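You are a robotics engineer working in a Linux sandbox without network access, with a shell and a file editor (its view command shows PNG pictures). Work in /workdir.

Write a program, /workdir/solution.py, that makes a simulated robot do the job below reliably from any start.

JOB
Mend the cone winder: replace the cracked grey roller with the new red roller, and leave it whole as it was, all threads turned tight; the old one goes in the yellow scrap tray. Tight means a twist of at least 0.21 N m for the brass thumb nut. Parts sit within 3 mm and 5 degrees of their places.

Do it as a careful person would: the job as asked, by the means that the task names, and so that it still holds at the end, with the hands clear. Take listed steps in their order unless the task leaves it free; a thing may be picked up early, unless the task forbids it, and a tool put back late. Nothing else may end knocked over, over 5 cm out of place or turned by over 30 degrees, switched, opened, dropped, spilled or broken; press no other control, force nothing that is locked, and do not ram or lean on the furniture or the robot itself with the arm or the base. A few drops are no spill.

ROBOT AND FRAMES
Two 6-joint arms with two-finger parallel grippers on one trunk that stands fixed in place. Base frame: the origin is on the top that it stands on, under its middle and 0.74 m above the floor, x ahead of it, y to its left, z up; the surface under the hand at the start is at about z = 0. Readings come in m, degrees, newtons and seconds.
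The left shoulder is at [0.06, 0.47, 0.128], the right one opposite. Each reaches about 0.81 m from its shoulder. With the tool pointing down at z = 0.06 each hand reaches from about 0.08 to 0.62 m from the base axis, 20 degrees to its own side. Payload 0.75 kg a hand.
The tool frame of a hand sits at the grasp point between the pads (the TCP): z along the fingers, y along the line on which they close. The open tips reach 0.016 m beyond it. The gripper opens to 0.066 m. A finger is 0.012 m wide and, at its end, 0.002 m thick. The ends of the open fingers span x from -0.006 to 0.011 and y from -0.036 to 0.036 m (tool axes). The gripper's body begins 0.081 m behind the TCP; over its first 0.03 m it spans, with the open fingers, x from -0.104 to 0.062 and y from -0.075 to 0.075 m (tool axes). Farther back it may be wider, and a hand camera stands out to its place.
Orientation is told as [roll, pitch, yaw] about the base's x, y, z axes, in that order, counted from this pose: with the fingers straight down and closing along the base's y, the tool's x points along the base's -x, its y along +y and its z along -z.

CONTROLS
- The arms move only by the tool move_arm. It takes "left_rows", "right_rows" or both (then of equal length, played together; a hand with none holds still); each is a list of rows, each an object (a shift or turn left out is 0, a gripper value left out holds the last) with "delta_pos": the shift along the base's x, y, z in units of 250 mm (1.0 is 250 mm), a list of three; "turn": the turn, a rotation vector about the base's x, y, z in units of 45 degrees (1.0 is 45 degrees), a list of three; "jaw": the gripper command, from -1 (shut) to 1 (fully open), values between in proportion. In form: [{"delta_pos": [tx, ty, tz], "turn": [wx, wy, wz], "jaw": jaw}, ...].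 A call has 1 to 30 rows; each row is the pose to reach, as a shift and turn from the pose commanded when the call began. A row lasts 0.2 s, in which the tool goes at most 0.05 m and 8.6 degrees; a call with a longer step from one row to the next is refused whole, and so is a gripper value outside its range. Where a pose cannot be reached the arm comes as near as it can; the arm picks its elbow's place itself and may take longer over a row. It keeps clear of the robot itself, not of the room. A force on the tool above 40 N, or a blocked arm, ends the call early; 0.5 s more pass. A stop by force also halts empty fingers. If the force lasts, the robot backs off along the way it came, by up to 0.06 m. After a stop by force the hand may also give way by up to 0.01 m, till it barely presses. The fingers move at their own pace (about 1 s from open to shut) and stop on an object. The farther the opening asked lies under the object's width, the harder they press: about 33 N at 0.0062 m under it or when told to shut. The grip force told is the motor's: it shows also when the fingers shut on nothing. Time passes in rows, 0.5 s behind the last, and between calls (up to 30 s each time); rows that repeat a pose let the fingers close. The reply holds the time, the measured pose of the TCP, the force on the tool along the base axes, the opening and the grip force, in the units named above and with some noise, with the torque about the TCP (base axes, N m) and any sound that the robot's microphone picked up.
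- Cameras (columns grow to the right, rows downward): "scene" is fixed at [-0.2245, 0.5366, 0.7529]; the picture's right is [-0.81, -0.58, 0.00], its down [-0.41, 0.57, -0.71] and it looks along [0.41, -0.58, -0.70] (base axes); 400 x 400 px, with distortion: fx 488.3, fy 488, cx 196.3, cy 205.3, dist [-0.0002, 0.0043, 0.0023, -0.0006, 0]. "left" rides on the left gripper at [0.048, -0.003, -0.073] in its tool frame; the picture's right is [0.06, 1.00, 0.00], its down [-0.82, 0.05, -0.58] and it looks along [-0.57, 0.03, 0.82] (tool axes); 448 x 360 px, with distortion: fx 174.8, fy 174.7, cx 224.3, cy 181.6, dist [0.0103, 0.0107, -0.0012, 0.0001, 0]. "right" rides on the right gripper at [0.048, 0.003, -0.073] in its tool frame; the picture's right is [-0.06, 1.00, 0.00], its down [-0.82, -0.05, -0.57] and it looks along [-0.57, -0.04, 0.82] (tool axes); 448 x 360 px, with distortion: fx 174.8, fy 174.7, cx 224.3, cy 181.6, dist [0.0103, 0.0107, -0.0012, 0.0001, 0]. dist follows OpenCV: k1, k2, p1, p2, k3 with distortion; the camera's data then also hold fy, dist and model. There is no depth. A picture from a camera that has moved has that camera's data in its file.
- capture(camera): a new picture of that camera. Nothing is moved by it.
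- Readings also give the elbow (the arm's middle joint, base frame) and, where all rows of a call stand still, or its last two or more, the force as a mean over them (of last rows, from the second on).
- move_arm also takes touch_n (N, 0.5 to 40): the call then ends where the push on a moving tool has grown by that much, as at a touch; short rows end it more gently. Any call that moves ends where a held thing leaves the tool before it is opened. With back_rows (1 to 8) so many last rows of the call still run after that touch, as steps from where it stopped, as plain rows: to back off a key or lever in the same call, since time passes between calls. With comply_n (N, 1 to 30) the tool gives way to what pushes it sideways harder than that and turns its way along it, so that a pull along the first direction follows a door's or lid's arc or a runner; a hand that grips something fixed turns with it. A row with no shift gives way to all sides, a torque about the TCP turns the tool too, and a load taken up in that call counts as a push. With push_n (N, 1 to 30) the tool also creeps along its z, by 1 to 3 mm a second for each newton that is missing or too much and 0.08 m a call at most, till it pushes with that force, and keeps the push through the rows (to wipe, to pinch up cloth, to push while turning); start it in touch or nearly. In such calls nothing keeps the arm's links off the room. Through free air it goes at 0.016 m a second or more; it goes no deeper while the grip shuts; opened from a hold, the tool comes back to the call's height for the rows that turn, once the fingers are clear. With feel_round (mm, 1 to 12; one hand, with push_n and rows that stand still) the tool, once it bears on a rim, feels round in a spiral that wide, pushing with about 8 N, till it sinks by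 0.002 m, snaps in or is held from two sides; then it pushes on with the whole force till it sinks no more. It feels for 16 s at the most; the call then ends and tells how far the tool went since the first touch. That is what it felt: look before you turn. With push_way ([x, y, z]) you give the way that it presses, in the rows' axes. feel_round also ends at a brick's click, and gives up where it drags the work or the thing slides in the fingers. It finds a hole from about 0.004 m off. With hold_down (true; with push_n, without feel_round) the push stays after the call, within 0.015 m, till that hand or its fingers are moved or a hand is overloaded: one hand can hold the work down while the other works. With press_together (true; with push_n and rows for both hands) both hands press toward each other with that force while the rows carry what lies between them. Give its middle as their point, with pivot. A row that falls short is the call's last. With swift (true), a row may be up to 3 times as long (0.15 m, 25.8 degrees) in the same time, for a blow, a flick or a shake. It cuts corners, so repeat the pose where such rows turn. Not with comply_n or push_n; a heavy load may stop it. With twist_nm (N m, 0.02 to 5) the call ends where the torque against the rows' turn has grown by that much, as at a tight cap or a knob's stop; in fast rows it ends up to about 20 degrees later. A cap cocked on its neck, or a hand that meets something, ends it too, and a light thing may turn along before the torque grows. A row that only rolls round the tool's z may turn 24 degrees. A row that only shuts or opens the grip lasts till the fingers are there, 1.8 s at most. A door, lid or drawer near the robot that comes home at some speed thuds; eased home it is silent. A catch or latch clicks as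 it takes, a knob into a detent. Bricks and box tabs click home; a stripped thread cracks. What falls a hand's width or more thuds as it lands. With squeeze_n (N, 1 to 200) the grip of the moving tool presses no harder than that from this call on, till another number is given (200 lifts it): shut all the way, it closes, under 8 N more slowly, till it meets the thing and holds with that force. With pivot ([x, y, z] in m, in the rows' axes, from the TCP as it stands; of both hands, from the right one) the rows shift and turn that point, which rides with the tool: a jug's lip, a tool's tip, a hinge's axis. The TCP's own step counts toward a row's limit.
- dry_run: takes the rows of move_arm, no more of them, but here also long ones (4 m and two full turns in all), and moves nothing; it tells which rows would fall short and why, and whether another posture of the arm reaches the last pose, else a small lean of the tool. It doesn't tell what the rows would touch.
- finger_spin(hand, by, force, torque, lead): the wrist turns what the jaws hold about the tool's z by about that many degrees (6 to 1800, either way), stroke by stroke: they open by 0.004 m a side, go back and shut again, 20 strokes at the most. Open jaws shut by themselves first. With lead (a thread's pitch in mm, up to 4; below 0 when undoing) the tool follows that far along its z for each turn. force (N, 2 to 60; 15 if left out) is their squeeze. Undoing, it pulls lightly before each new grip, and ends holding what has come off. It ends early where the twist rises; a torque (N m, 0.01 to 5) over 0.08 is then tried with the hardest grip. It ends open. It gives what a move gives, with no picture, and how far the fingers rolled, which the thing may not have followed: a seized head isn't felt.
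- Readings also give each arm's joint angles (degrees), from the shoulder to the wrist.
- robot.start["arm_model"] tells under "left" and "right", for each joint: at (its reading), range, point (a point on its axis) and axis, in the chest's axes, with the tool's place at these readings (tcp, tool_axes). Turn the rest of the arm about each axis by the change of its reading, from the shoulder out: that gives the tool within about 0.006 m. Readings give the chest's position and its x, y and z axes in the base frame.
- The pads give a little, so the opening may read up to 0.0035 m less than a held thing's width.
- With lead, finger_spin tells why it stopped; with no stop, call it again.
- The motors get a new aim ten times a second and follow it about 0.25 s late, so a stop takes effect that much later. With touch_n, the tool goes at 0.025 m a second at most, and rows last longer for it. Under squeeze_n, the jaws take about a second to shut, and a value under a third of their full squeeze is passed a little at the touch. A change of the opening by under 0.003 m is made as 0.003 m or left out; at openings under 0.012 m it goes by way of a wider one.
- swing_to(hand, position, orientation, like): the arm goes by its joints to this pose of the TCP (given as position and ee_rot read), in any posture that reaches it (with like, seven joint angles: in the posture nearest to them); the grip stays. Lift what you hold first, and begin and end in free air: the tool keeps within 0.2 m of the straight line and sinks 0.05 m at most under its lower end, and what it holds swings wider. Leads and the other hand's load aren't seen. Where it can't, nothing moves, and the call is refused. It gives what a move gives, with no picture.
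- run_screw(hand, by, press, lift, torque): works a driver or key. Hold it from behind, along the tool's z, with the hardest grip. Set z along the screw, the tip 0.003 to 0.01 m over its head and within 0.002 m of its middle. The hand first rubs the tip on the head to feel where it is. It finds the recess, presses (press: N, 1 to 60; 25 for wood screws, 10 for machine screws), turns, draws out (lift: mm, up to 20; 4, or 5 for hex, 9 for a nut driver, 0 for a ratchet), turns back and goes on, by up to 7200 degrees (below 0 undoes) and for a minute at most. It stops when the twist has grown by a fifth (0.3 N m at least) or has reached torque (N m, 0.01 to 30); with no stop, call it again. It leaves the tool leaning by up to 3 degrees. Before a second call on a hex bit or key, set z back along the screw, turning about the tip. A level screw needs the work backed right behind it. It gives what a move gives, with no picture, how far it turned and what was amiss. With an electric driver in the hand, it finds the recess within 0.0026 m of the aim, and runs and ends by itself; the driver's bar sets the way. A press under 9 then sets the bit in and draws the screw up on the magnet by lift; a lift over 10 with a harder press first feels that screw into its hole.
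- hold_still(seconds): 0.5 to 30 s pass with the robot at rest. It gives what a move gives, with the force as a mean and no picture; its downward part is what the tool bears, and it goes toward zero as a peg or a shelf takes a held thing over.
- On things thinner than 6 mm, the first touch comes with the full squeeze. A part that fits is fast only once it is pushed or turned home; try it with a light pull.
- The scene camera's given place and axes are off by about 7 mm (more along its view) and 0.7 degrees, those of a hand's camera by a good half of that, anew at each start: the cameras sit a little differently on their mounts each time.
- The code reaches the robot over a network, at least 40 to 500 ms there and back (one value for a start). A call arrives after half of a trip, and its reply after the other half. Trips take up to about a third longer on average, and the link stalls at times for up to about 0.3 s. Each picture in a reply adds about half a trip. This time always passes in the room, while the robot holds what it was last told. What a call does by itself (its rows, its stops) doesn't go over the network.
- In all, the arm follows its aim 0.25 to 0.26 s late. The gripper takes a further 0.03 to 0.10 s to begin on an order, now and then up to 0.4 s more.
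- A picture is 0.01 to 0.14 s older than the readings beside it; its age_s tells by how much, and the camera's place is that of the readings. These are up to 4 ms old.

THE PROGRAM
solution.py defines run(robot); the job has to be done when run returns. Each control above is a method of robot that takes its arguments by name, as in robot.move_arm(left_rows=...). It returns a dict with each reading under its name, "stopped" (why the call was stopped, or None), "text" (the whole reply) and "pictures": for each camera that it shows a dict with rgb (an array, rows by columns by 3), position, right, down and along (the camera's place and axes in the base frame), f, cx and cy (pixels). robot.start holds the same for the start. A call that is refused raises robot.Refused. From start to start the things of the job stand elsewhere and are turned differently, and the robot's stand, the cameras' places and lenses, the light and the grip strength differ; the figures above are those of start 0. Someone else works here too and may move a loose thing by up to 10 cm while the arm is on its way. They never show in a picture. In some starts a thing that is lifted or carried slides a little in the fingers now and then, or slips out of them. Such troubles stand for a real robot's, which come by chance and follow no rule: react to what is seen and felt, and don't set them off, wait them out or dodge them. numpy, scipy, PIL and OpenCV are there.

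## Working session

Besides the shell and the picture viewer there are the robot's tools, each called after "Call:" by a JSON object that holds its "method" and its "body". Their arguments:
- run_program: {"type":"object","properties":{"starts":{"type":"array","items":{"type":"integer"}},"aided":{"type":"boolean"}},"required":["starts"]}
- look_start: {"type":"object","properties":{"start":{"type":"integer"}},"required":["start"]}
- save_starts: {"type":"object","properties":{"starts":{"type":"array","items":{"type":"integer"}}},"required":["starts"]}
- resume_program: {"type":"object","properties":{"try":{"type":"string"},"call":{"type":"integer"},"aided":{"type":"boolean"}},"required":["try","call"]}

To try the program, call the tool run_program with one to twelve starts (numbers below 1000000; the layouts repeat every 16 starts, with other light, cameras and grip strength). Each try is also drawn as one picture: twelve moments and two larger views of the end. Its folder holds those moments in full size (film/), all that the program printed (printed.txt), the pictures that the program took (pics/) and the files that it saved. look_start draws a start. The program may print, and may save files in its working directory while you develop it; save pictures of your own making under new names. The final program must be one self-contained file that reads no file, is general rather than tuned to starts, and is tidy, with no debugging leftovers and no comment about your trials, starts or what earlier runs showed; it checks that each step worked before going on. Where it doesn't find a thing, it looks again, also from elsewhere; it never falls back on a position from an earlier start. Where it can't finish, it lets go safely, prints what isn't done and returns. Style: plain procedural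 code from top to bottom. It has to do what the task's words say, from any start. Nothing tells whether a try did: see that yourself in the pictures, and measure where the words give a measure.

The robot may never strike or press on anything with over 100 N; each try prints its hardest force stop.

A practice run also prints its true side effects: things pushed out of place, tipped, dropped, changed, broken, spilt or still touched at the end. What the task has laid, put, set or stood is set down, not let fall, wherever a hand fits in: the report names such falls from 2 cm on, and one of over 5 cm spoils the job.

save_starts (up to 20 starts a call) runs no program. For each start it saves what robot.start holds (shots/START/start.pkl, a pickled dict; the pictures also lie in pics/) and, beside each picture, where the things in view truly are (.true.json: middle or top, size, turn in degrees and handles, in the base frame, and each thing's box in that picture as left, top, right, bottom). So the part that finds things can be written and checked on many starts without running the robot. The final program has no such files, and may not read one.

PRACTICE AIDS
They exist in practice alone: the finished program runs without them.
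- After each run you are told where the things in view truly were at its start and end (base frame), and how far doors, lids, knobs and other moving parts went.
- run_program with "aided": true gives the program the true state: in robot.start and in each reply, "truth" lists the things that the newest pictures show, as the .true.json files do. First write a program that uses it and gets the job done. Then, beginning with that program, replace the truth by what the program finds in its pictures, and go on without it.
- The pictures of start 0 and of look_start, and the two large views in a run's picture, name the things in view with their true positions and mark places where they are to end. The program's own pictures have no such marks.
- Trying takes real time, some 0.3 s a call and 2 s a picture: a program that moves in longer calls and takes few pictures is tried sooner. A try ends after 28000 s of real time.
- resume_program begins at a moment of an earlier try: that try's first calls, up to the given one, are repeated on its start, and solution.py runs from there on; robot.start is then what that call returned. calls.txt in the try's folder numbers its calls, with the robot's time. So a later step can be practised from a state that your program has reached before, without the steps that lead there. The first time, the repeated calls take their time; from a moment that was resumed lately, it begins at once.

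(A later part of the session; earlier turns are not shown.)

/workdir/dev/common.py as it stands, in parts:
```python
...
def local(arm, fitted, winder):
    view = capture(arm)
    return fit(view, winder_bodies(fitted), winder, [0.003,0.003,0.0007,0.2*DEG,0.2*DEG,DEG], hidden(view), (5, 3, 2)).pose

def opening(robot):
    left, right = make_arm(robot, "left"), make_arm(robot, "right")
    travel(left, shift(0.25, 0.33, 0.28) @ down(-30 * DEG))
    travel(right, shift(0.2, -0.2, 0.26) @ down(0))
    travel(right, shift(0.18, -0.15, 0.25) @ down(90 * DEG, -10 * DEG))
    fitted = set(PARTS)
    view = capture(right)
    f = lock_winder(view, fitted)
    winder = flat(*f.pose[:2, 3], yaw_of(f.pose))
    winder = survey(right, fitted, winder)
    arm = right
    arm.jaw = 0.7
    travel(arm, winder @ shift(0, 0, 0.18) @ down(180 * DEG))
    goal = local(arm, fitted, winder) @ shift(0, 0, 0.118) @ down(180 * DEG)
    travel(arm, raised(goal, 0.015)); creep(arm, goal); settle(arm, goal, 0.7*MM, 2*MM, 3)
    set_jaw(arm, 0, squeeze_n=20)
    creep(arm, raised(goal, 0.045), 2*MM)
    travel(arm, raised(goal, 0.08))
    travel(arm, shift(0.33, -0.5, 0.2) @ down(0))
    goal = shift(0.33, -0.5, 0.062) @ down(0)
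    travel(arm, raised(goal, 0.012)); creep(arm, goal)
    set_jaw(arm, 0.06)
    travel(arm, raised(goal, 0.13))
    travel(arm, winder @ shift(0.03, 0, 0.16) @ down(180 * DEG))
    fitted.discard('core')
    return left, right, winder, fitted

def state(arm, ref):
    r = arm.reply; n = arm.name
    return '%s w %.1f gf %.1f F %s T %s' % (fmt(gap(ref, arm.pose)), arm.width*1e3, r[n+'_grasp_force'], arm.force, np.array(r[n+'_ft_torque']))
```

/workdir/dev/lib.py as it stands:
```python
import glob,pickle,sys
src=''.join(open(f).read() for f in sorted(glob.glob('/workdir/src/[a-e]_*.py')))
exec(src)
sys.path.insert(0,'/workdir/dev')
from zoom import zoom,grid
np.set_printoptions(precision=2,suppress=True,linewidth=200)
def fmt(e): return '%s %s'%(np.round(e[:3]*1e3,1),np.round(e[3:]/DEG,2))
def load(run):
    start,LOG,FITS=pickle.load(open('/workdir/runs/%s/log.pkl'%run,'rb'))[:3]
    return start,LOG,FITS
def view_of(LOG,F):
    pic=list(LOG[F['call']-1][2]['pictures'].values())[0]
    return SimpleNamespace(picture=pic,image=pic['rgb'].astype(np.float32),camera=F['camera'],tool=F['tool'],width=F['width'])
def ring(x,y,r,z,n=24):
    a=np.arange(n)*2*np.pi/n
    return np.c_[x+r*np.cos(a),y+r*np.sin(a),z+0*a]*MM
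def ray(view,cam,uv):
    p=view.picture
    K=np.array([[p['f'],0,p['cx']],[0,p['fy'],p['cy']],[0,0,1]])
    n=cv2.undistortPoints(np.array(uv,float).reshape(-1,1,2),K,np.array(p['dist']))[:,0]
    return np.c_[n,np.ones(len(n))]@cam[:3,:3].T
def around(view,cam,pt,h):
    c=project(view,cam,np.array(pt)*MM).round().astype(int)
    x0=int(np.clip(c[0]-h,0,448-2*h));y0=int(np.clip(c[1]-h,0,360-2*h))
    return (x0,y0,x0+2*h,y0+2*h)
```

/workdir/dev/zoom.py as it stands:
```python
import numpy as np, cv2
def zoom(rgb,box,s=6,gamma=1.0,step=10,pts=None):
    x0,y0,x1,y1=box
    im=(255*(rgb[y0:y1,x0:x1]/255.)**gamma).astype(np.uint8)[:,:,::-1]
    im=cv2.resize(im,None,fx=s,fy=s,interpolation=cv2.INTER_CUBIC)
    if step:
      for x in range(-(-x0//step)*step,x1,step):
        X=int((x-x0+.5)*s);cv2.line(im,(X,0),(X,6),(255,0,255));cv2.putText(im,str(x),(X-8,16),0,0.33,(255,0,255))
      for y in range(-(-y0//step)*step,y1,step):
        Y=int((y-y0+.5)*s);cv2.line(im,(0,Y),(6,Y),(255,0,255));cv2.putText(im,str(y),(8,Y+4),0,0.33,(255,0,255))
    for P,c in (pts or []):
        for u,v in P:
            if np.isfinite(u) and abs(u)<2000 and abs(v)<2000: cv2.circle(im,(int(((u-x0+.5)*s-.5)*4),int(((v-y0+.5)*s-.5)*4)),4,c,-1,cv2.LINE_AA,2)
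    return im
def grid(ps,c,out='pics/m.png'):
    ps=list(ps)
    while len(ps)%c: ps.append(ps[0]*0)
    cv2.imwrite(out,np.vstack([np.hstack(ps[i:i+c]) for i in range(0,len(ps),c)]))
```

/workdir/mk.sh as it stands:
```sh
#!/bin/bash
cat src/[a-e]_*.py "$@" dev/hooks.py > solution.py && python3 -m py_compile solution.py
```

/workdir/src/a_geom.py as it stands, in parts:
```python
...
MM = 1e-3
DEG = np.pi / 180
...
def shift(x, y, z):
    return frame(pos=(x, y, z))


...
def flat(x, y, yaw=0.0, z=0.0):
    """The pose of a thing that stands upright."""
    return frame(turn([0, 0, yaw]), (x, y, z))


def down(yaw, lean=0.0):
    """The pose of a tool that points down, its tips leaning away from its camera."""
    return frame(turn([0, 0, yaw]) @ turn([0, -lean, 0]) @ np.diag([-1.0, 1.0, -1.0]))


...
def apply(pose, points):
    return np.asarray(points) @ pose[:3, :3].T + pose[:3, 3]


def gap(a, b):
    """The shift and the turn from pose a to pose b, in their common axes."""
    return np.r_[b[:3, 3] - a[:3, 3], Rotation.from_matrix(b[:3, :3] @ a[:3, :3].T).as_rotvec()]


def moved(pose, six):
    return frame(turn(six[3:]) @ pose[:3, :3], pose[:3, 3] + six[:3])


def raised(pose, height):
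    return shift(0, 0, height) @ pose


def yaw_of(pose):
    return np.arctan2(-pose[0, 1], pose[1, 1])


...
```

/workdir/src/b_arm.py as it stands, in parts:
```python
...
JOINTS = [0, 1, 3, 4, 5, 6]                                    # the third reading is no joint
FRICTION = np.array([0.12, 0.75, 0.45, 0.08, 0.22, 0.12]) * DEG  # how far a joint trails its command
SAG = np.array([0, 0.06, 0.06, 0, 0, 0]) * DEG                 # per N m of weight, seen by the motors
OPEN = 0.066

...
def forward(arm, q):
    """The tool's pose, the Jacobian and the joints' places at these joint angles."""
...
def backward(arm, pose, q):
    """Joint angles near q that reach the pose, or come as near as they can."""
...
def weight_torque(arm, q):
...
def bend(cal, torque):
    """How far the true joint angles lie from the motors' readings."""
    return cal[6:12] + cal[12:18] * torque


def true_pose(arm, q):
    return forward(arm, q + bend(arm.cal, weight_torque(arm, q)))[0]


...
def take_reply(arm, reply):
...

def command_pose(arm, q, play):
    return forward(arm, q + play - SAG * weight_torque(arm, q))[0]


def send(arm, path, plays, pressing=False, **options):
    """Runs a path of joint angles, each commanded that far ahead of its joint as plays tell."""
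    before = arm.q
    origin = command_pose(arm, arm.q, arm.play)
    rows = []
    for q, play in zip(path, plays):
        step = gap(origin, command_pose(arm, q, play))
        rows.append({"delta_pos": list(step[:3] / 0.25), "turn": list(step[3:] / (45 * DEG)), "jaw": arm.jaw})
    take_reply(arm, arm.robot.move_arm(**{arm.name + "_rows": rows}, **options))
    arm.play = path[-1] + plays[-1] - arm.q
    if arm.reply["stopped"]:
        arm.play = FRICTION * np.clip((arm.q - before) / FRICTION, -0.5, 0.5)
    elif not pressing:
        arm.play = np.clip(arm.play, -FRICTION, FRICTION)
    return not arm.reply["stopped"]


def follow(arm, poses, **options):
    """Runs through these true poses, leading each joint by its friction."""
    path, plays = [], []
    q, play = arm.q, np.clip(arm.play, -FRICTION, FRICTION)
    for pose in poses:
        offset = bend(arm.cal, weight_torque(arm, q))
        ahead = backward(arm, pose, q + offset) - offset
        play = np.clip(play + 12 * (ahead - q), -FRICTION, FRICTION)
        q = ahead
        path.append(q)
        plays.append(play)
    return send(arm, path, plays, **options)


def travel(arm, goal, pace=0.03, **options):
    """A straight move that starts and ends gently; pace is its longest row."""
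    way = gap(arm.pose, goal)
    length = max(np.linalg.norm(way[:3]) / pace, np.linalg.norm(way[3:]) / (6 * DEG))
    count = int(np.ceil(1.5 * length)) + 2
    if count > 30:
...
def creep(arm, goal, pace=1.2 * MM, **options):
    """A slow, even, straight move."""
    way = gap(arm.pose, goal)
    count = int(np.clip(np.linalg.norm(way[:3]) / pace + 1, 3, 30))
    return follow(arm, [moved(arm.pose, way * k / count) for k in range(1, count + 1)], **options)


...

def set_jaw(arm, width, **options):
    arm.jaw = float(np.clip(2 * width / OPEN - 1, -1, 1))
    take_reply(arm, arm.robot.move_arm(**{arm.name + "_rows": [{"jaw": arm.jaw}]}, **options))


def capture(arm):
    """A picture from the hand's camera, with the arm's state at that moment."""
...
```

View /workdir/pics/m.png

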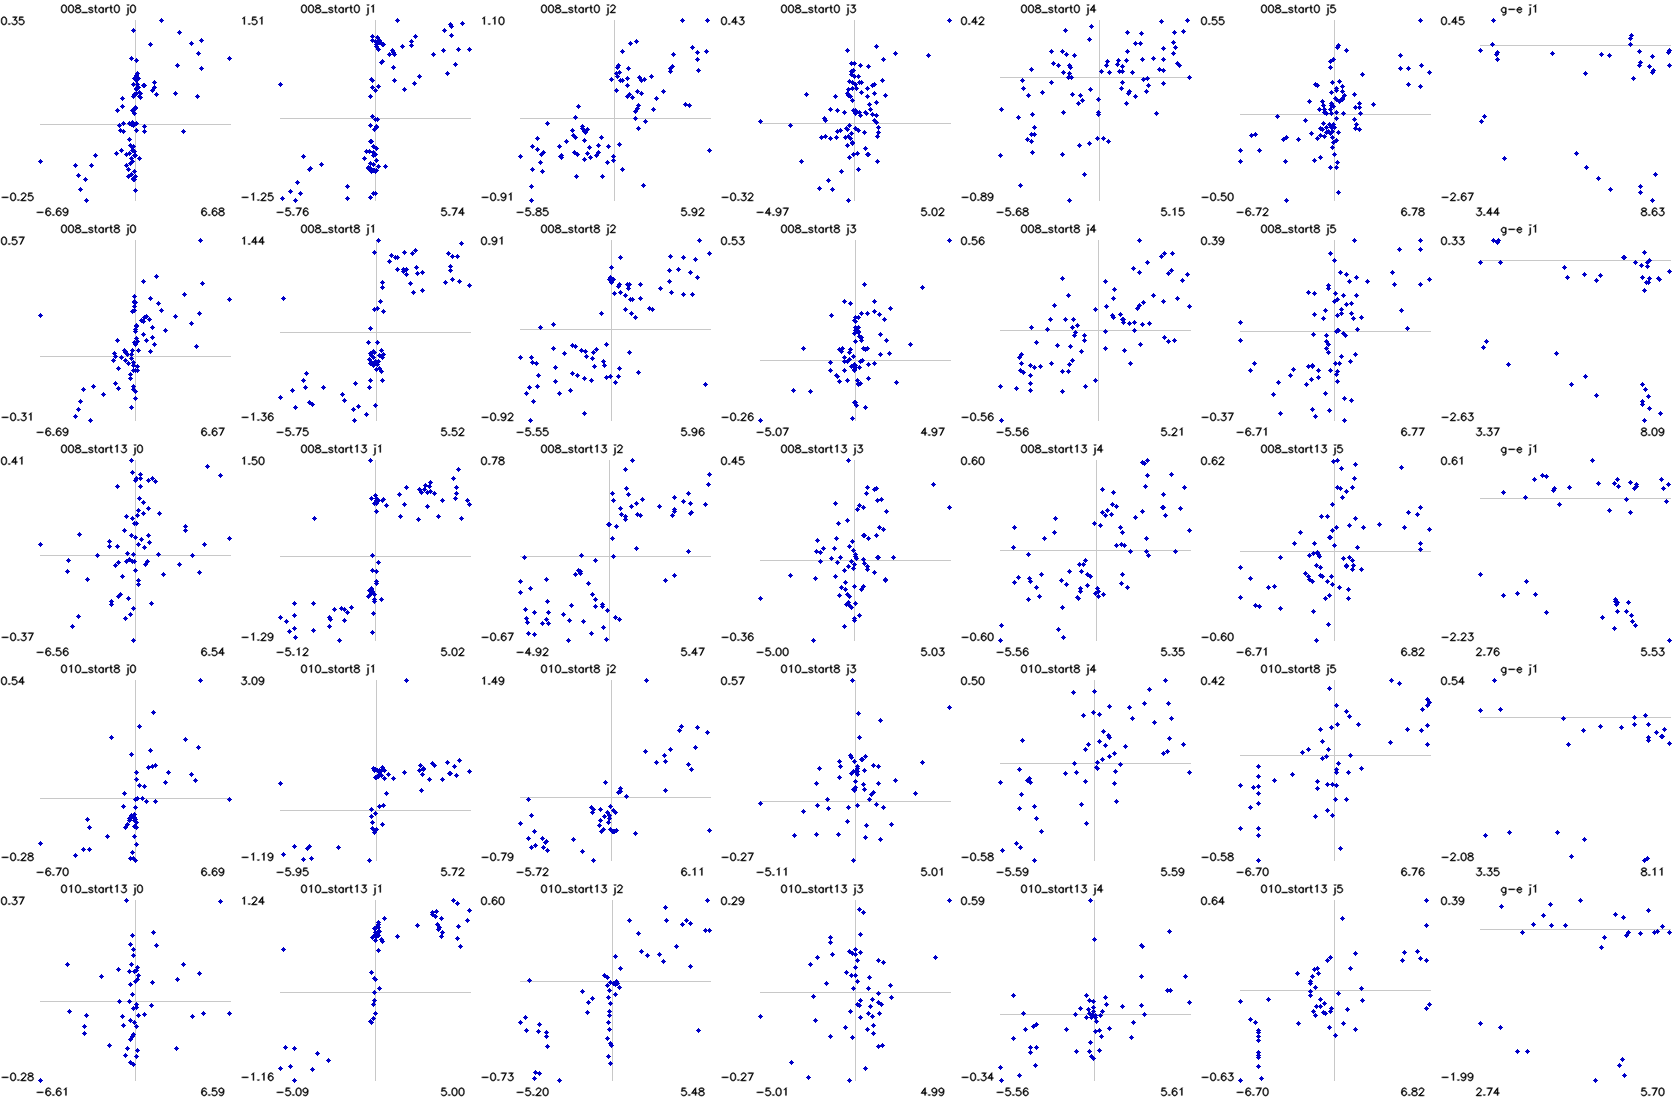

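```bash
cd /workdir && python3 - <<'E'
s=open('src/b_arm.py').read()
s=s.replace("""FRICTION = np.array([0.12, 0.75, 0.45, 0.08, 0.22, 0.12]) * DEG  # how far a joint trails its command
SAG = np.array([0, 0.06, 0.06, 0, 0, 0]) * DEG                 # per N m of weight, seen by the motors
""","""FRICTION = np.array([0.08, 0.4, 0.33, 0.04, 0.11, 0.1]) * DEG  # how far a joint trails its command
LOAD_FRICTION = np.array([0, 0.075, 0, 0, 0, 0]) * DEG         # and how much more per N m of weight
SAG = np.array([0, 0.16, 0.11, 0, 0, 0]) * DEG                 # per N m of weight, seen by the motors
LIGHT = [0, 3, 4, 5]                                           # the joints with little friction
""")
a=s.index("def command_pose");b=s.index("def set_jaw")
s=s[:a]+'''def command_pose(arm, q, play):
    return forward(arm, q + play - SAG * weight_torque(arm, q))[0]


def dead_band(arm, q):
    return FRICTION + LOAD_FRICTION * np.abs(weight_torque(arm, q))


def joints_for(arm, pose, q):
    """The readings near q at which the tool truly has this pose."""
    offset = bend(arm.cal, weight_torque(arm, q))
    return backward(arm, pose, q + offset) - offset


def send(arm, path, plays, pressing=False, **options):
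    """Runs a path of joint angles, each commanded that far ahead of its joint as plays tell."""
    origin = command_pose(arm, arm.q, arm.play)
    rows = []
    for q, play in zip(path, plays):
        step = gap(origin, command_pose(arm, q, play))
        rows.append({"delta_pos": list(step[:3] / 0.25), "turn": list(step[3:] / (45 * DEG)), "jaw": arm.jaw})
    take_reply(arm, arm.robot.move_arm(**{arm.name + "_rows": rows}, **options))
    arm.play = path[-1] + plays[-1] - arm.q
    if arm.reply["stopped"]:
        arm.play = SAG * weight_torque(arm, arm.q)
    elif not pressing:
        band = dead_band(arm, arm.q)
        arm.play = np.clip(arm.play, -band, band)
    return not arm.reply["stopped"]


def follow(arm, poses, **options):
    """Runs through these true poses, leading each joint by its friction."""
    path, plays = [], []
    q, play = arm.q, arm.play
    for pose in poses:
        ahead = joints_for(arm, pose, q)
        band = dead_band(arm, ahead)
        play = np.clip(play + 12 * (ahead - q), -band, band)
        q = ahead
        path.append(q)
        plays.append(play)
    return send(arm, path, plays, **options)


def travel(arm, goal, pace=0.03, **options):
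    """A straight move that starts and ends gently; pace is its longest row."""
    way = gap(arm.pose, goal)
    length = max(np.linalg.norm(way[:3]) / pace, np.linalg.norm(way[3:]) / (6 * DEG))
    count = int(np.ceil(1.5 * length)) + 3
    if count > 30:
        return travel(arm, moved(arm.pose, way / 2), pace, **options) and travel(arm, goal, pace, **options)
    t = np.arange(1, count + 1) / count
    return follow(arm, [moved(arm.pose, way * u) for u in t * t * (3 - 2 * t)], **options)


def miss_at(pose, goal, point):
    """The shift and turn left from pose to goal, at a point that rides with the tool."""
    return gap(pose @ shift(*point), goal @ shift(*point))


def nudge(arm, goal, point=(0, 0, 0), rise=0.0, pace=1.5 * MM, **options):
    """Rises by so much and brings the point over its goal with the light joints alone, rolling as far as it takes."""
    q = joints_for(arm, raised(arm.pose, rise), arm.q) if rise else arm.q.copy()
    q[5] += gap(arm.pose, goal)[3:] @ forward(arm, q)[1][3:, 5]
    weight = 1 / np.array([0.1 * MM, 0.1 * MM, 1.0, 0.4 * DEG, 0.4 * DEG, 0.1 * DEG])
    for _ in range(2):
        pose, jac = true_pose(arm, q), forward(arm, q)[1]
        jac[:3] += np.cross(jac[3:].T, pose[:3, :3] @ point).T
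        q[LIGHT] += np.linalg.lstsq(jac[:, LIGHT] * weight[:, None], miss_at(pose, goal, point) * weight, rcond=None)[0]
    step, band = q - arm.q, dead_band(arm, q)
    play = np.clip(arm.play + 10 * step, -band, band)
    way = gap(command_pose(arm, arm.q, arm.play), command_pose(arm, q, play))
    count = int(np.clip(max(np.linalg.norm(way[:3]) / pace, np.linalg.norm(way[3:]) / (7.5 * DEG)) + 1, 2, 29))
    parts = np.r_[1:count + 1, count] / count
    return send(arm, [arm.q + step * u for u in parts],
                [arm.play + (play - arm.play) * min(1, 3 * u) for u in parts], **options)


def settle(arm, goal, point=(0, 0, 0), within=0.3 * MM, height=1.5 * MM, tries=7):
    """Brings the point that rides with the tool onto its place at a nearby goal."""
    for left in range(tries, 0, -1):
        miss = miss_at(arm.pose, goal, point)
        if np.hypot(*miss[3:5]) > 1.2 * DEG and left > 3:
            travel(arm, goal, 2 * MM)
        elif abs(miss[2]) > height and left > 2:
            nudge(arm, goal, point, miss[2] - np.sign(miss[2]) * height / 3)
        elif np.hypot(*miss[:2]) > within or abs(miss[5]) > 0.5 * DEG:
            nudge(arm, goal, point)
        else:
            break


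def slide(arm, goal, point=(0, 0, 0), stride=8 * MM):
    """Goes straight up or down to the goal, keeping the point on its upright line; False if it is stopped."""
    rise = miss_at(arm.pose, goal, point)[2]
    count = int(np.ceil(abs(rise) / stride))
    for left in range(count, 0, -1):
        step = miss_at(arm.pose, goal, point)[2] / left
        if not nudge(arm, goal, point, np.clip(step, -1.5 * stride, 1.5 * stride)):
            return False
    return True


'''+s[b:]
open('src/b_arm.py','w').write(s)
s=open('dev/common.py').read()
s=s.replace("travel(arm, raised(goal, 0.015)); creep(arm, goal); settle(arm, goal, 0.7*MM, 2*MM, 3)","travel(arm, raised(goal, 0.02)); slide(arm, goal); print('slid', state(arm, goal)); n=len(_LOG); settle(arm, goal); print(len(_LOG)-n, state(arm, goal))")
s=s.replace("creep(arm, raised(goal, 0.045), 2*MM)","slide(arm, raised(goal, 0.048), (0, 0, 0.05)); print('up', state(arm, goal))")
s=s.replace("travel(arm, raised(goal, 0.012)); creep(arm, goal)","travel(arm, raised(goal, 0.015)); slide(arm, goal); print('down', state(arm, goal))")
s+='''
def things(name):
    r = [l[2] for l in _LOG if l[0] == 'capture'][-1]
    t = r.get('truth', [])
    t = t['things'] if isinstance(t, dict) else t
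    return [(x['centre'], x['yaw'], x['tilt']) for x in t if name in x['name']]
'''
open('dev/common.py','w').write(s)
E
cat > dev/x5.py <<'E'

def run(robot):
    global _VERBOSE
    _VERBOSE = False
    left, arm, winder, fitted = opening(robot)
    y = 0.047
    arm.jaw = 2 * 0.040 / OPEN - 1
    travel(arm, winder @ shift(0, y, 0.125) @ down(90 * DEG))
    travel(arm, winder @ shift(0, y, 0.095) @ down(90 * DEG))
    winder = local(arm, fitted, winder); winder = flat(*apply(winder, [0, 0, 0.05])[:2], yaw_of(winder), winder[2, 3])
    def at(yaw, k): return winder @ shift(0, y, 0.070 + k * MM / 3) @ down(yaw * DEG)
    P = (0, 0, 0.013)
    slide(arm, at(90, 0), P); print(state(arm, at(90, 0)))
    nudge(arm, at(30, 0), P)
    for k in range(36):
        n = len(_LOG); settle(arm, at(30, k), P, 0.6 * MM); print(len(_LOG) - n, 'set ', state(arm, at(30, k)))
        set_jaw(arm, 0, squeeze_n=200 if k == 0 else 15)
        nudge(arm, at(150, k), P); print('  turn', state(arm, at(150, k)))
        set_jaw(arm, 0.036)
        capture(arm); print(k, things('nut'), things('base'))
        nudge(arm, at(30, k), P)
E
./mk.sh dev/common.py dev/x5.py
```

```text
(no output)
```

Call:
{"method": "run_program", "body": {"starts": [8,13], "aided": true}}

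```text
start 8: the program ran to its end; ended at 810 s after 382 calls; force stops 0; side effects: none; picture: runs/012_start8/film.png
truly, at the start (base frame, m): blue winder base middle [0.166, 0.008, 0.052], turned -92.0 degrees; crank wheel middle [0.168, 0.053, 0.043], turned -92.0 degrees; new red roller middle [0.114, -0.26, 0.03], turned -107.0 degrees; bridge bar middle [0.165, -0.02, 0.044], turned -92.0 degrees; cream winding core middle [0.165, -0.02, 0.099], turned -92.0 degrees; brass thumb nut middle [0.118, -0.018, 0.055], turned -92.0 degrees; brass thumb nut middle [0.212, -0.022, 0.055], turned -92.0 degrees; cracked grey roller middle [0.165, -0.02, 0.042], turned -92.0 degrees; scrap top [0.195, 0.311, 0.004], turned -78.0 degrees; cone winder leaflet middle [0.418, -0.001, 0.133], turned -92.0 degrees; yellow scrap tray middle [0.195, 0.311, 0.013], turned -78.0 degrees; spares board middle [0.114, -0.26, 0.003], turned -107.0 degrees
truly, at the end (base frame, m): blue winder base middle [0.167, 0.008, 0.052], turned -92.0 degrees; crank wheel middle [0.168, 0.053, 0.043], turned -92.0 degrees; new red roller middle [0.114, -0.26, 0.03], turned -107.0 degrees; bridge bar middle [0.165, -0.02, 0.044], turned -92.0 degrees; cream winding core middle [0.32, -0.5, 0.043], turned -179.0 degrees; brass thumb nut middle [0.118, -0.018, 0.055], turned -92.0 degrees; brass thumb nut middle [0.212, -0.022, 0.061], turned 122.0 degrees; cracked grey roller middle [0.165, -0.02, 0.042], turned -92.0 degrees; scrap top [0.195, 0.311, 0.004], turned -78.0 degrees; cone winder leaflet middle [0.418, -0.001, 0.133], turned -92.0 degrees; spares board middle [0.114, -0.26, 0.003], turned -107.0 degrees; yellow scrap tray middle [0.195, 0.311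, 0.013], turned -78.0 degrees; blue towel middle [0.29, 0.566, 0.026], its own corners [[0.234, 0.48, 0.009], [0.267, 0.535, 0.001], [0.325, 0.65, 0.001], [0.23, 0.53, 0.014]], 16% lying open
92.0, 0)]
2 set  [0.2 0.6 0. ] [-0.19 -0.03 -0.08] w 36.3 gf 0.0 F [0.2 2.4 2.7] T [ 0.36 -0.1  -0.04]
  turn [ 0.1 -0.4 -0.5] [-0.48  0.12 -0.13] w 26.8 gf 13.0 F [-1.1 -0.5  5. ] T [-0.32 -0.03 -0.03]
28 [([0.118, -0.018, 0.055], -92.0, 0), ([0.212, -0.022, 0.061], 0.0, 0)] [([0.167, 0.008, 0.052], -92.0, 0)]
7 set  [0.1 1.1 1.7] [-0.52  0.35 -0.  ] w 35.7 gf 0.2 F [0.9 7.3 2.7] T [ 0.15 -0.12  0.02]
  turn [-0.8 -0.8  1.4] [-0.9   0.02  0.17] w 25.5 gf 12.0 F [2.7 6.8 5.4] T [-0.19  0.14 -0.07]
29 [([0.118, -0.018, 0.055], -92.0, 0), ([0.213, -0.021, 0.061], 123.0, 0)] [([0.167, 0.008, 0.052], -92.0, 0)]
3 set  [ 0.4  0.3 -0.6] [-0.32  0.02 -0.28] w 35.5 gf 0.1 F [ 0.7 -1.6 -1. ] T [ 0.36 -0.06 -0.02]
  turn [-0.3 -0.1 -0.6] [-0.58 -0.03 -0.33] w 27.2 gf 15.8 F [-2.4 -1.5  3. ] T [-0.1   0.2  -0.07]
30 [([0.118, -0.018, 0.055], -92.0, 0), ([0.213, -0.021, 0.061], -118.0, 0)] [([0.167, 0.008, 0.052], -92.0, 0)]
5 set  [ 0.2  0.1 -0.4] [ 0.26 -0.24 -0.06] w 36.3 gf 0.0 F [ 4.7 14.4  2.4] T [-0.28  0.21 -0.04]
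  turn [ 0.2 -0.1  0.1] [0.44 0.09 0.25] w 26.8 gf 15.8 F [1.9 7.3 2.5] T [-0.4   0.07 -0.02]
31 [([0.118, -0.018, 0.055], -92.0, 0), ([0.212, -0.022, 0.061], 1.0, 0)] [([0.167, 0.008, 0.052], -92.0, 0)]
2 set  [-0.1 -0.1 -0.5] [ 0.26 -0.24 -0.16] w 35.7 gf 0.0 F [ 1.1  2.2 -0.4] T [-0.41  0.04  0.02]
  turn [-0.8 -1.   0. ] [ 0.01 -0.04 -0.63] w 25.5 gf 13.0 F [-1.9 -7.2 -0.3] T [-0.08  0.12 -0.04]
32 [([0.118, -0.018, 0.055], -92.0, 0), ([0.212, -0.022, 0.061], 121.0, 0)] [([0.167, 0.008, 0.052], -92.0, 0)]
1 set  [-0.2  0.4 -0.8] [-0.15 -0.12 -0.07] w 35.5 gf 0.0 F [-4.3 -9.3  2.1] T [-0.03 -0.12  0.13]
  turn [-0.7 -1.2 -1.1] [-0.76  0.43 -0.45] w 27.4 gf 12.4 F [-2.6 -7.9  4.2] T [-0.1  -0.04 -0.03]
33 [([0.118, -0.018, 0.055], -92.0, 0), ([0.213, -0.022, 0.061], -120.0, 0)] [([0.167, 0.008, 0.052], -92.0, 0)]
5 set  [ 0.2  0.4 -2.2] [-0.57  0.43 -0.  ] w 36.5 gf 0.0 F [ 0.   1.7 -8.6] T [ 0.26 -0.23  0.06]
  turn [-0.2 -0.4 -0.5] [-0.72  0.49 -0.15] w 25.5 gf 15.7 F [ 1.6 10.5  0.5] T [-0.25  0.02  0.01]
34 [([0.118, -0.018, 0.055], -92.0, 0), ([0.212, -0.022, 0.061], -9.0, 0)] [([0.167, 0.008, 0.052], -92.0, 0)]
3 set  [-0.   0.4 -1.5] [-0.42  0.19 -0.29] w 36.5 gf 0.2 F [-1.2 -2.2 -8.9] T [ 0.29 -0.24 -0.01]
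  turn [-0.7  0.   2.6] [-0.24  0.31 -0.16] w 25.6 gf 14.5 F [ 1.4  4.8 -0.3] T [ 0.    0.13 -0.05]
35 [([0.118, -0.018, 0.055], -92.0, 0), ([0.212, -0.022, 0.061], 122.0, 0)] [([0.167, 0.008, 0.052], -92.0, 0)]
cpu 5.8 calls 382 pics 47

start 13: the program ran to its end; ended at 674 s after 348 calls; force stops 0; side effects: none; picture: runs/012_start13/film.png
truly, at the start (base frame, m): blue winder base middle [0.184, -0.122, 0.052], turned -89.0 degrees; crank wheel middle [0.183, -0.077, 0.043], turned -89.0 degrees; new red roller middle [0.161, -0.335, 0.03], turned -55.0 degrees; bridge bar middle [0.184, -0.149, 0.044], turned -89.0 degrees; cream winding core middle [0.184, -0.149, 0.099], turned -89.0 degrees; brass thumb nut middle [0.137, -0.15, 0.055], turned -89.0 degrees; brass thumb nut middle [0.231, -0.148, 0.055], turned -89.0 degrees; cracked grey roller middle [0.184, -0.149, 0.042], turned -89.0 degrees; scrap top [0.104, 0.218, 0.004], turned -130.0 degrees; blue towel middle [0.29, 0.466, 0.026], its own corners [[0.234, 0.38, 0.009], [0.267, 0.435, 0.001], [0.325, 0.55, 0.001], [0.23, 0.43, 0.014]], 16% lying open; spares board middle [0.161, -0.335, 0.003], turned -55.0 degrees; cone winder leaflet middle [0.417, -0.056, 0.133], turned -94.0 degrees
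truly, at the end (base frame, m): blue winder base middle [0.184, -0.122, 0.052], turned -89.0 degrees; crank wheel middle [0.183, -0.077, 0.043], turned -89.0 degrees; new red roller middle [0.161, -0.335, 0.03], turned -55.0 degrees; bridge bar middle [0.184, -0.149, 0.044], turned -89.0 degrees; cream winding core middle [0.334, -0.494, 0.043], turned -179.0 degrees; brass thumb nut middle [0.137, -0.15, 0.055], turned -89.0 degrees; brass thumb nut middle [0.231, -0.148, 0.061], turned -100.0 degrees; cracked grey roller middle [0.184, -0.149, 0.042], turned -89.0 degrees; scrap top [0.104, 0.218, 0.004], turned -130.0 degrees; cone winder leaflet middle [0.417, -0.056, 0.133], turned -94.0 degrees; spares board middle [0.161, -0.335, 0.003], turned -55.0 degrees; blue towel middle [0.29, 0.466, 0.026], its own corners [[0.234, 0.38, 0.009], [0.267, 0.435, 0.001], [0.325, 0.55, 0.001], [0.23, 0.43, 0.014]], 16% lying open; yellow scrap tray middle [0.104, 0.218, 0.013], turned -130.0 degrees
)]
1 set  [-0.1 -0.3 -1. ] [-0.32 -0.01 -0.28] w 36.4 gf 0.0 F [-4.7 -7.   0.3] T [0.15 0.03 0.  ]
  turn [ 0.1 -1.2 -1.1] [-0.48  0.16 -0.3 ] w 25.8 gf 16.1 F [-3.5 -7.1  0.5] T [ 0.39 -0.12 -0.05]
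28 [([0.137, -0.15, 0.055], -89.0, 0), ([0.231, -0.148, 0.061], 134.0, 0)] [([0.184, -0.122, 0.052], -89.0, 0)]
5 set  [0.5 0.6 0.2] [-0.76  0.69  0.1 ] w 35.7 gf 0.0 F [-1.6 -2.2  4.8] T [-0.07  0.06  0.03]
  turn [-0.1 -0.7 -0.1] [-1.32  0.51 -0.16] w 25.8 gf 14.9 F [-3.  -7.6  1.3] T [ 0.37 -0.09 -0.16]
29 [([0.137, -0.15, 0.055], -89.0, 0), ([0.231, -0.148, 0.061], -102.0, 0)] [([0.184, -0.122, 0.052], -89.0, 0)]
5 set  [-0.3  0.   0.5] [-0.11  0.01  0.  ] w 35.7 gf 0.2 F [ 1.4  3.2 -5.8] T [ 0.37 -0.14  0.01]
  turn [-0.5 -1.2  1.1] [-0.31  0.05 -0.41] w 27.5 gf 12.5 F [ 0.   0.8 -0.6] T [ 0.37 -0.2  -0.09]
30 [([0.137, -0.15, 0.055], -89.0, 0), ([0.231, -0.148, 0.061], 16.0, 0)] [([0.184, -0.122, 0.052], -89.0, 0)]
0 set  [-0.3  0.   1.3] [ 0.01 -0.02  0.4 ] w 36.4 gf 0.1 F [ 0.8 -0.8 -3.3] T [0.   0.07 0.  ]
  turn [-0.2 -1.   1.8] [-0.1   0.04 -0.21] w 25.5 gf 15.2 F [3.6 6.7 0.1] T [ 0.08 -0.02 -0.08]
31 [([0.137, -0.15, 0.055], -89.0, 0), ([0.231, -0.148, 0.061], 134.0, 0)] [([0.184, -0.122, 0.052], -89.0, 0)]
1 set  [ 0.3 -0.4 -0.8] [-0.08  0.15 -0.09] w 35.7 gf 0.0 F [-1.1 -2.1  2.2] T [ 0.28 -0.28  0.01]
  turn [ 0.2 -0.3 -1. ] [-0.28 -0.07 -0.  ] w 25.5 gf 14.9 F [-4.3 -7.8  2.4] T [ 0.24 -0.32 -0.05]
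32 [([0.137, -0.15, 0.055], -89.0, 0), ([0.231, -0.148, 0.061], -100.0, 0)] [([0.184, -0.122, 0.052], -89.0, 0)]
5 set  [0.3 0.1 1.7] [-0.48  0.02 -0.03] w 35.4 gf 0.1 F [ 3.8  5.9 -3.4] T [-0.28  0.28  0.04]
  turn [ 0.2 -0.9  3. ] [-0.58  0.42 -0.26] w 27.2 gf 16.0 F [-1.6 -2.9 -2.1] T [ 0.42 -0.17 -0.09]
33 [([0.137, -0.15, 0.055], -89.0, 0), ([0.231, -0.149, 0.061], 20.0, 0)] [([0.184, -0.122, 0.052], -89.0, 0)]
5 set  [-0.1  0.2 -0.5] [-0.27  0.27  0.1 ] w 36.0 gf 0.0 F [ 0.7  2.4 -8.9] T [ 0.23 -0.23  0.02]
  turn [ 0.7 -0.5  2.8] [-0.54  0.28 -0.16] w 25.8 gf 14.9 F [-2.6 -2.9 -7.9] T [ 0.39 -0.07 -0.09]
34 [([0.137, -0.15, 0.055], -89.0, 0), ([0.231, -0.148, 0.061], 134.0, 0)] [([0.184, -0.122, 0.052], -89.0, 0)]
1 set  [ 0.3 -0.1  1.4] [-0.58  0.18 -0.23] w 35.7 gf 0.0 F [1.  2.4 5.7] T [-0.35  0.15  0.02]
  turn [ 0.  -0.4  0.2] [-0.45  0.24 -0.13] w 25.5 gf 16.0 F [-5.3 -9.9  0.6] T [ 0.25 -0.34 -0.02]
35 [([0.137, -0.15, 0.055], -89.0, 0), ([0.231, -0.148, 0.061], -100.0, 0)] [([0.184, -0.122, 0.052], -89.0, 0)]
cpu 5.5 calls 348 pics 47
```

```bash
cd /workdir && for r in 012_start8 012_start13; do cut -c1-130 runs/$r/printed.txt | head -12;  grep -E '^[0-9]+ \[\(' runs/$r/printed.txt | awk '{print $1,$7,$8,$9,$10,$11}' | tr '\n' ';'; echo; done; ls runs/012_start8/pics | tail -30 | tr '\n' ' '; cat > /tmp/a.py <<'E'
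exec(open('/workdir/dev/lib.py').read())
ims=[]
for run in ['012_start8','012_start13']:
  s,LOG,FITS=load(run)
  pics=[l[2]['pictures']['right']['rgb'] for l in LOG if l[0]=='capture'][-36:]
  for k in (0,8,14,17,20,26):
    ims.append(zoom(pics[k],(170,110,270,210),5,0.7))
grid(ims,3)
E
python3 /tmp/a.py
```

```text
fingers [-7.8  7.   0.5] [-0.22  0.01  0.01] cal [-5.4  7.8  0.5] [-0.06 -0.16  0.11] [ 0.   -0.91  0.24 -0.72 -2.84  0.97  0.    
slid [-0.6  0.2 -1.4] [-0.29  0.21 -0.08] w 56.0 gf 0.0 F [0.3 1.5 5.8] T [-0.37  0.14  0.04]
3 [ 0.2  0.  -1.3] [-0.39  0.02 -0.07] w 56.0 gf 0.1 F [-0.4  3.6 -5. ] T [-0.31 -0.01 -0.01]
up [ 0.4  1.7 51.6] [-0.2   0.08  0.21] w 34.8 gf 19.5 F [ -0.3  -4.5 -10.5] T [0.4  0.   0.02]
down [-1.3 -1.1 -0.9] [-0.02  0.25  0.21] w 34.8 gf 19.7 F [ 3.8  0.5 12. ] T [ 0.08  0.29 -0.02]
[-0.2 -0.9 -2.4] [-0.22 -0.    0.03] w 38.8 gf 0.0 F [ 0.7 -0.5  4.6] T [-0.31  0.11  0.01]
2 set  [-0.2 -0.3 -1. ] [ 0.29  0.11 -0.14] w 38.8 gf 0.0 F [-0.5 -1.5 -6.6] T [0.08 0.05 0.01]
  turn [-1.  -0.6  0. ] [ 0.24  0.14 -0.12] w 25.5 gf 32.5 F [-3.6 -6.4 -5. ] T [ 0.23 -0.07 -0.05]
0 [([0.118, -0.018, 0.055], -92.0, 0), ([0.212, -0.022, 0.056], 30.0, 0)] [([0.166, 0.008, 0.052], -92.0, 0)]
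4 set  [ 0.5  0.2 -0.7] [-0.43  0.18 -0.07] w 36.5 gf 0.0 F [-4.2 -8.5 -4.6] T [ 0.29 -0.22  0.01]
  turn [ 0.1  0.2 -0.4] [-0.3   0.23  0.07] w 27.4 gf 12.8 F [2.2 6.4 5.9] T [-0.49  0.19 -0.01]
1 [([0.118, -0.018, 0.055], -92.0, 0), ([0.212, -0.022, 0.056], 143.0, 0)] [([0.166, 0.008, 0.052], -92.0, 0)]
0 ([0.212, -0.022, 0.056], 30.0, 0)];1 ([0.212, -0.022, 0.056], 143.0, 0)];2 ([0.212, -0.022, 0.056], -102.0, 0)];3 ([0.212, -0.022, 0.057], -10.0, 0)];4 ([0.212, -0.022, 0.057], 109.0, 0)];5 ([0.212, -0.022, 0.057], -144.0, 0)];6 ([0.212, -0.022, 0.058], -58.0, 0)];7 ([0.212, -0.022, 0.058], 62.0, 0)];8 ([0.212, -0.022, 0.058], 172.0, 0)];9 ([0.212, -0.022, 0.059], -64.0, 0)];10 ([0.212, -0.022, 0.059], 55.0, 0)];11 ([0.212, -0.022, 0.059], 170.0, 0)];12 ([0.212, -0.022, 0.06], -71.0, 0)];13 ([0.212, -0.022, 0.06], 36.0, 0)];14 ([0.212, -0.022, 0.06], 156.0, 0)];15 ([0.212, -0.022, 0.06], -100.0, 0)];16 ([0.212, -0.022, 0.061], 20.0, 0)];17 ([0.212, -0.022, 0.061], 139.0, 0)];18 ([0.212, -0.022, 0.061], -101.0, 0)];19 ([0.212, -0.022, 0.061], 19.0, 0)];20 ([0.212, -0.022, 0.061], 132.0, 0)];21 ([0.212, -0.022, 0.061], -102.0, 0)];22 ([0.213, -0.021, 0.061], 17.0, 0)];23 ([0.212, -0.022, 0.061], 137.0, 0)];24 ([0.213, -0.022, 0.061], -103.0, 0)];25 ([0.212, -0.022, 0.061], 16.0, 0)];26 ([0.212, -0.022, 0.061], 121.0, 0)];27 ([0.212, -0.022, 0.061], -119.0, 0)];28 ([0.212, -0.022, 0.061], 0.0, 0)];29 ([0.213, -0.021, 0.061], 123.0, 0)];30 ([0.213, -0.021, 0.061], -118.0, 0)];31 ([0.212, -0.022, 0.061], 1.0, 0)];32 ([0.212, -0.022, 0.061], 121.0, 0)];33 ([0.213, -0.022, 0.061], -120.0, 0)];34 ([0.212, -0.022, 0.061], -9.0, 0)];35 ([0.212, -0.022, 0.061], 122.0, 0)];
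fingers [-2.9  2.2 -1.8] [-0.09  0.36  0.06] cal [ 0.5  2.2 -1.9] [0.01 0.36 0.06] [-0.   -0.51  0.35 -3.03  0.68  0.74  0.    0.0
slid [ 0.5 -0.4 -1.5] [-0.29  0.11  0.16] w 56.1 gf 0.1 F [-0.3  1.4  6.7] T [-0.38  0.17 -0.02]
4 [ 0.1  0.2 -0.9] [-0.27  0.09 -0.35] w 56.1 gf 0.1 F [-0.5 -4.7 -3.5] T [ 0.38 -0.15  0.01]
up [ 0.4  0.6 49.3] [-0.45  0.27 -0.14] w 34.3 gf 18.8 F [ 2.6  3.6 -7.3] T [0.05 0.08 0.01]
down [-1.2 -0.1 -0.2] [0.01 0.29 0.02] w 34.3 gf 19.8 F [ 2.  -0.8 11.4] T [0.11 0.49 0.11]
[ 0.2 -0.2 -2.8] [-0.73  0.16 -0.05] w 40.1 gf 0.1 F [1.2 2.7 6.4] T [-0.32  0.24 -0.01]
2 set  [-0.  -0.2 -1.1] [-0.93  0.49 -0.02] w 40.1 gf 0.0 F [ 0.5  2.8 -9. ] T [ 0.18 -0.23  0.03]
  turn [ 0.1 -0.7  0.3] [-0.94  0.35 -0.36] w 25.2 gf 33.0 F [ 6.2 12.3 -1.2] T [-0.4   0.01 -0.01]
0 [([0.137, -0.15, 0.055], -89.0, 0), ([0.231, -0.148, 0.056], 34.0, 0)] [([0.184, -0.122, 0.052], -89.0, 0)]
4 set  [-0.1  0.3  0.3] [-0.42  0.2  -0.02] w 36.0 gf 0.0 F [-1.7 -0.8 -1.6] T [ 0.31 -0.25  0.  ]
  turn [ 0.1 -1.3  0.4] [-0.56  0.48  0.05] w 27.5 gf 12.4 F [-4.3 -8.9 -1. ] T [ 0.32 -0.34 -0.04]
1 [([0.137, -0.15, 0.055], -89.0, 0), ([0.231, -0.148, 0.056], 154.0, 0)] [([0.184, -0.122, 0.052], -89.0, 0)]
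0 ([0.231, -0.148, 0.056], 34.0, 0)];1 ([0.231, -0.148, 0.056], 154.0, 0)];2 ([0.231, -0.148, 0.056], -94.0, 0)];3 ([0.231, -0.148, 0.057], 29.0, 0)];4 ([0.231, -0.148, 0.057], 148.0, 0)];5 ([0.231, -0.148, 0.057], -95.0, 0)];6 ([0.231, -0.148, 0.058], 26.0, 0)];7 ([0.231, -0.148, 0.058], 144.0, 0)];8 ([0.231, -0.148, 0.058], -97.0, 0)];9 ([0.231, -0.148, 0.059], 25.0, 0)];10 ([0.231, -0.148, 0.059], 143.0, 0)];11 ([0.231, -0.148, 0.059], -98.0, 0)];12 ([0.231, -0.148, 0.06], 21.0, 0)];13 ([0.231, -0.148, 0.06], 131.0, 0)];14 ([0.231, -0.148, 0.06], -110.0, 0)];15 ([0.231, -0.148, 0.061], 8.0, 0)];16 ([0.231, -0.148, 0.061], 128.0, 0)];17 ([0.231, -0.148, 0.061], -111.0, 0)];18 ([0.231, -0.148, 0.061], 9.0, 0)];19 ([0.231, -0.148, 0.061], 128.0, 0)];20 ([0.231, -0.148, 0.061], -112.0, 0)];21 ([0.231, -0.148, 0.061], 8.0, 0)];22 ([0.231, -0.148, 0.061], 129.0, 0)];23 ([0.231, -0.148, 0.061], -107.0, 0)];24 ([0.231, -0.148, 0.061], 14.0, 0)];25 ([0.231, -0.148, 0.061], 131.0, 0)];26 ([0.231, -0.148, 0.061], -105.0, 0)];27 ([0.231, -0.149, 0.061], 14.0, 0)];28 ([0.231, -0.148, 0.061], 134.0, 0)];29 ([0.231, -0.148, 0.061], -102.0, 0)];30 ([0.231, -0.148, 0.061], 16.0, 0)];31 ([0.231, -0.148, 0.061], 134.0, 0)];32 ([0.231, -0.148, 0.061], -100.0, 0)];33 ([0.231, -0.149, 0.061], 20.0, 0)];34 ([0.231, -0.148, 0.061], 134.0, 0)];35 ([0.231, -0.148, 0.061], -100.0, 0)];
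307_right.json 307_right.png 313_right.json 313_right.png 321_right.json 321_right.png 328_right.json 328_right.png 338_right.json 338_right.png 350_right.json 350_right.png 362_right.json 362_right.png 370_right.json 370_right.png 382_right.json 382_right.png 391_right.json 391_right.png 401_right.json 401_right.png 409_right.json 409_right.png 415_right.json 415_right.png 426_right.json 426_right.png 434_right.json 434_right.png 
```

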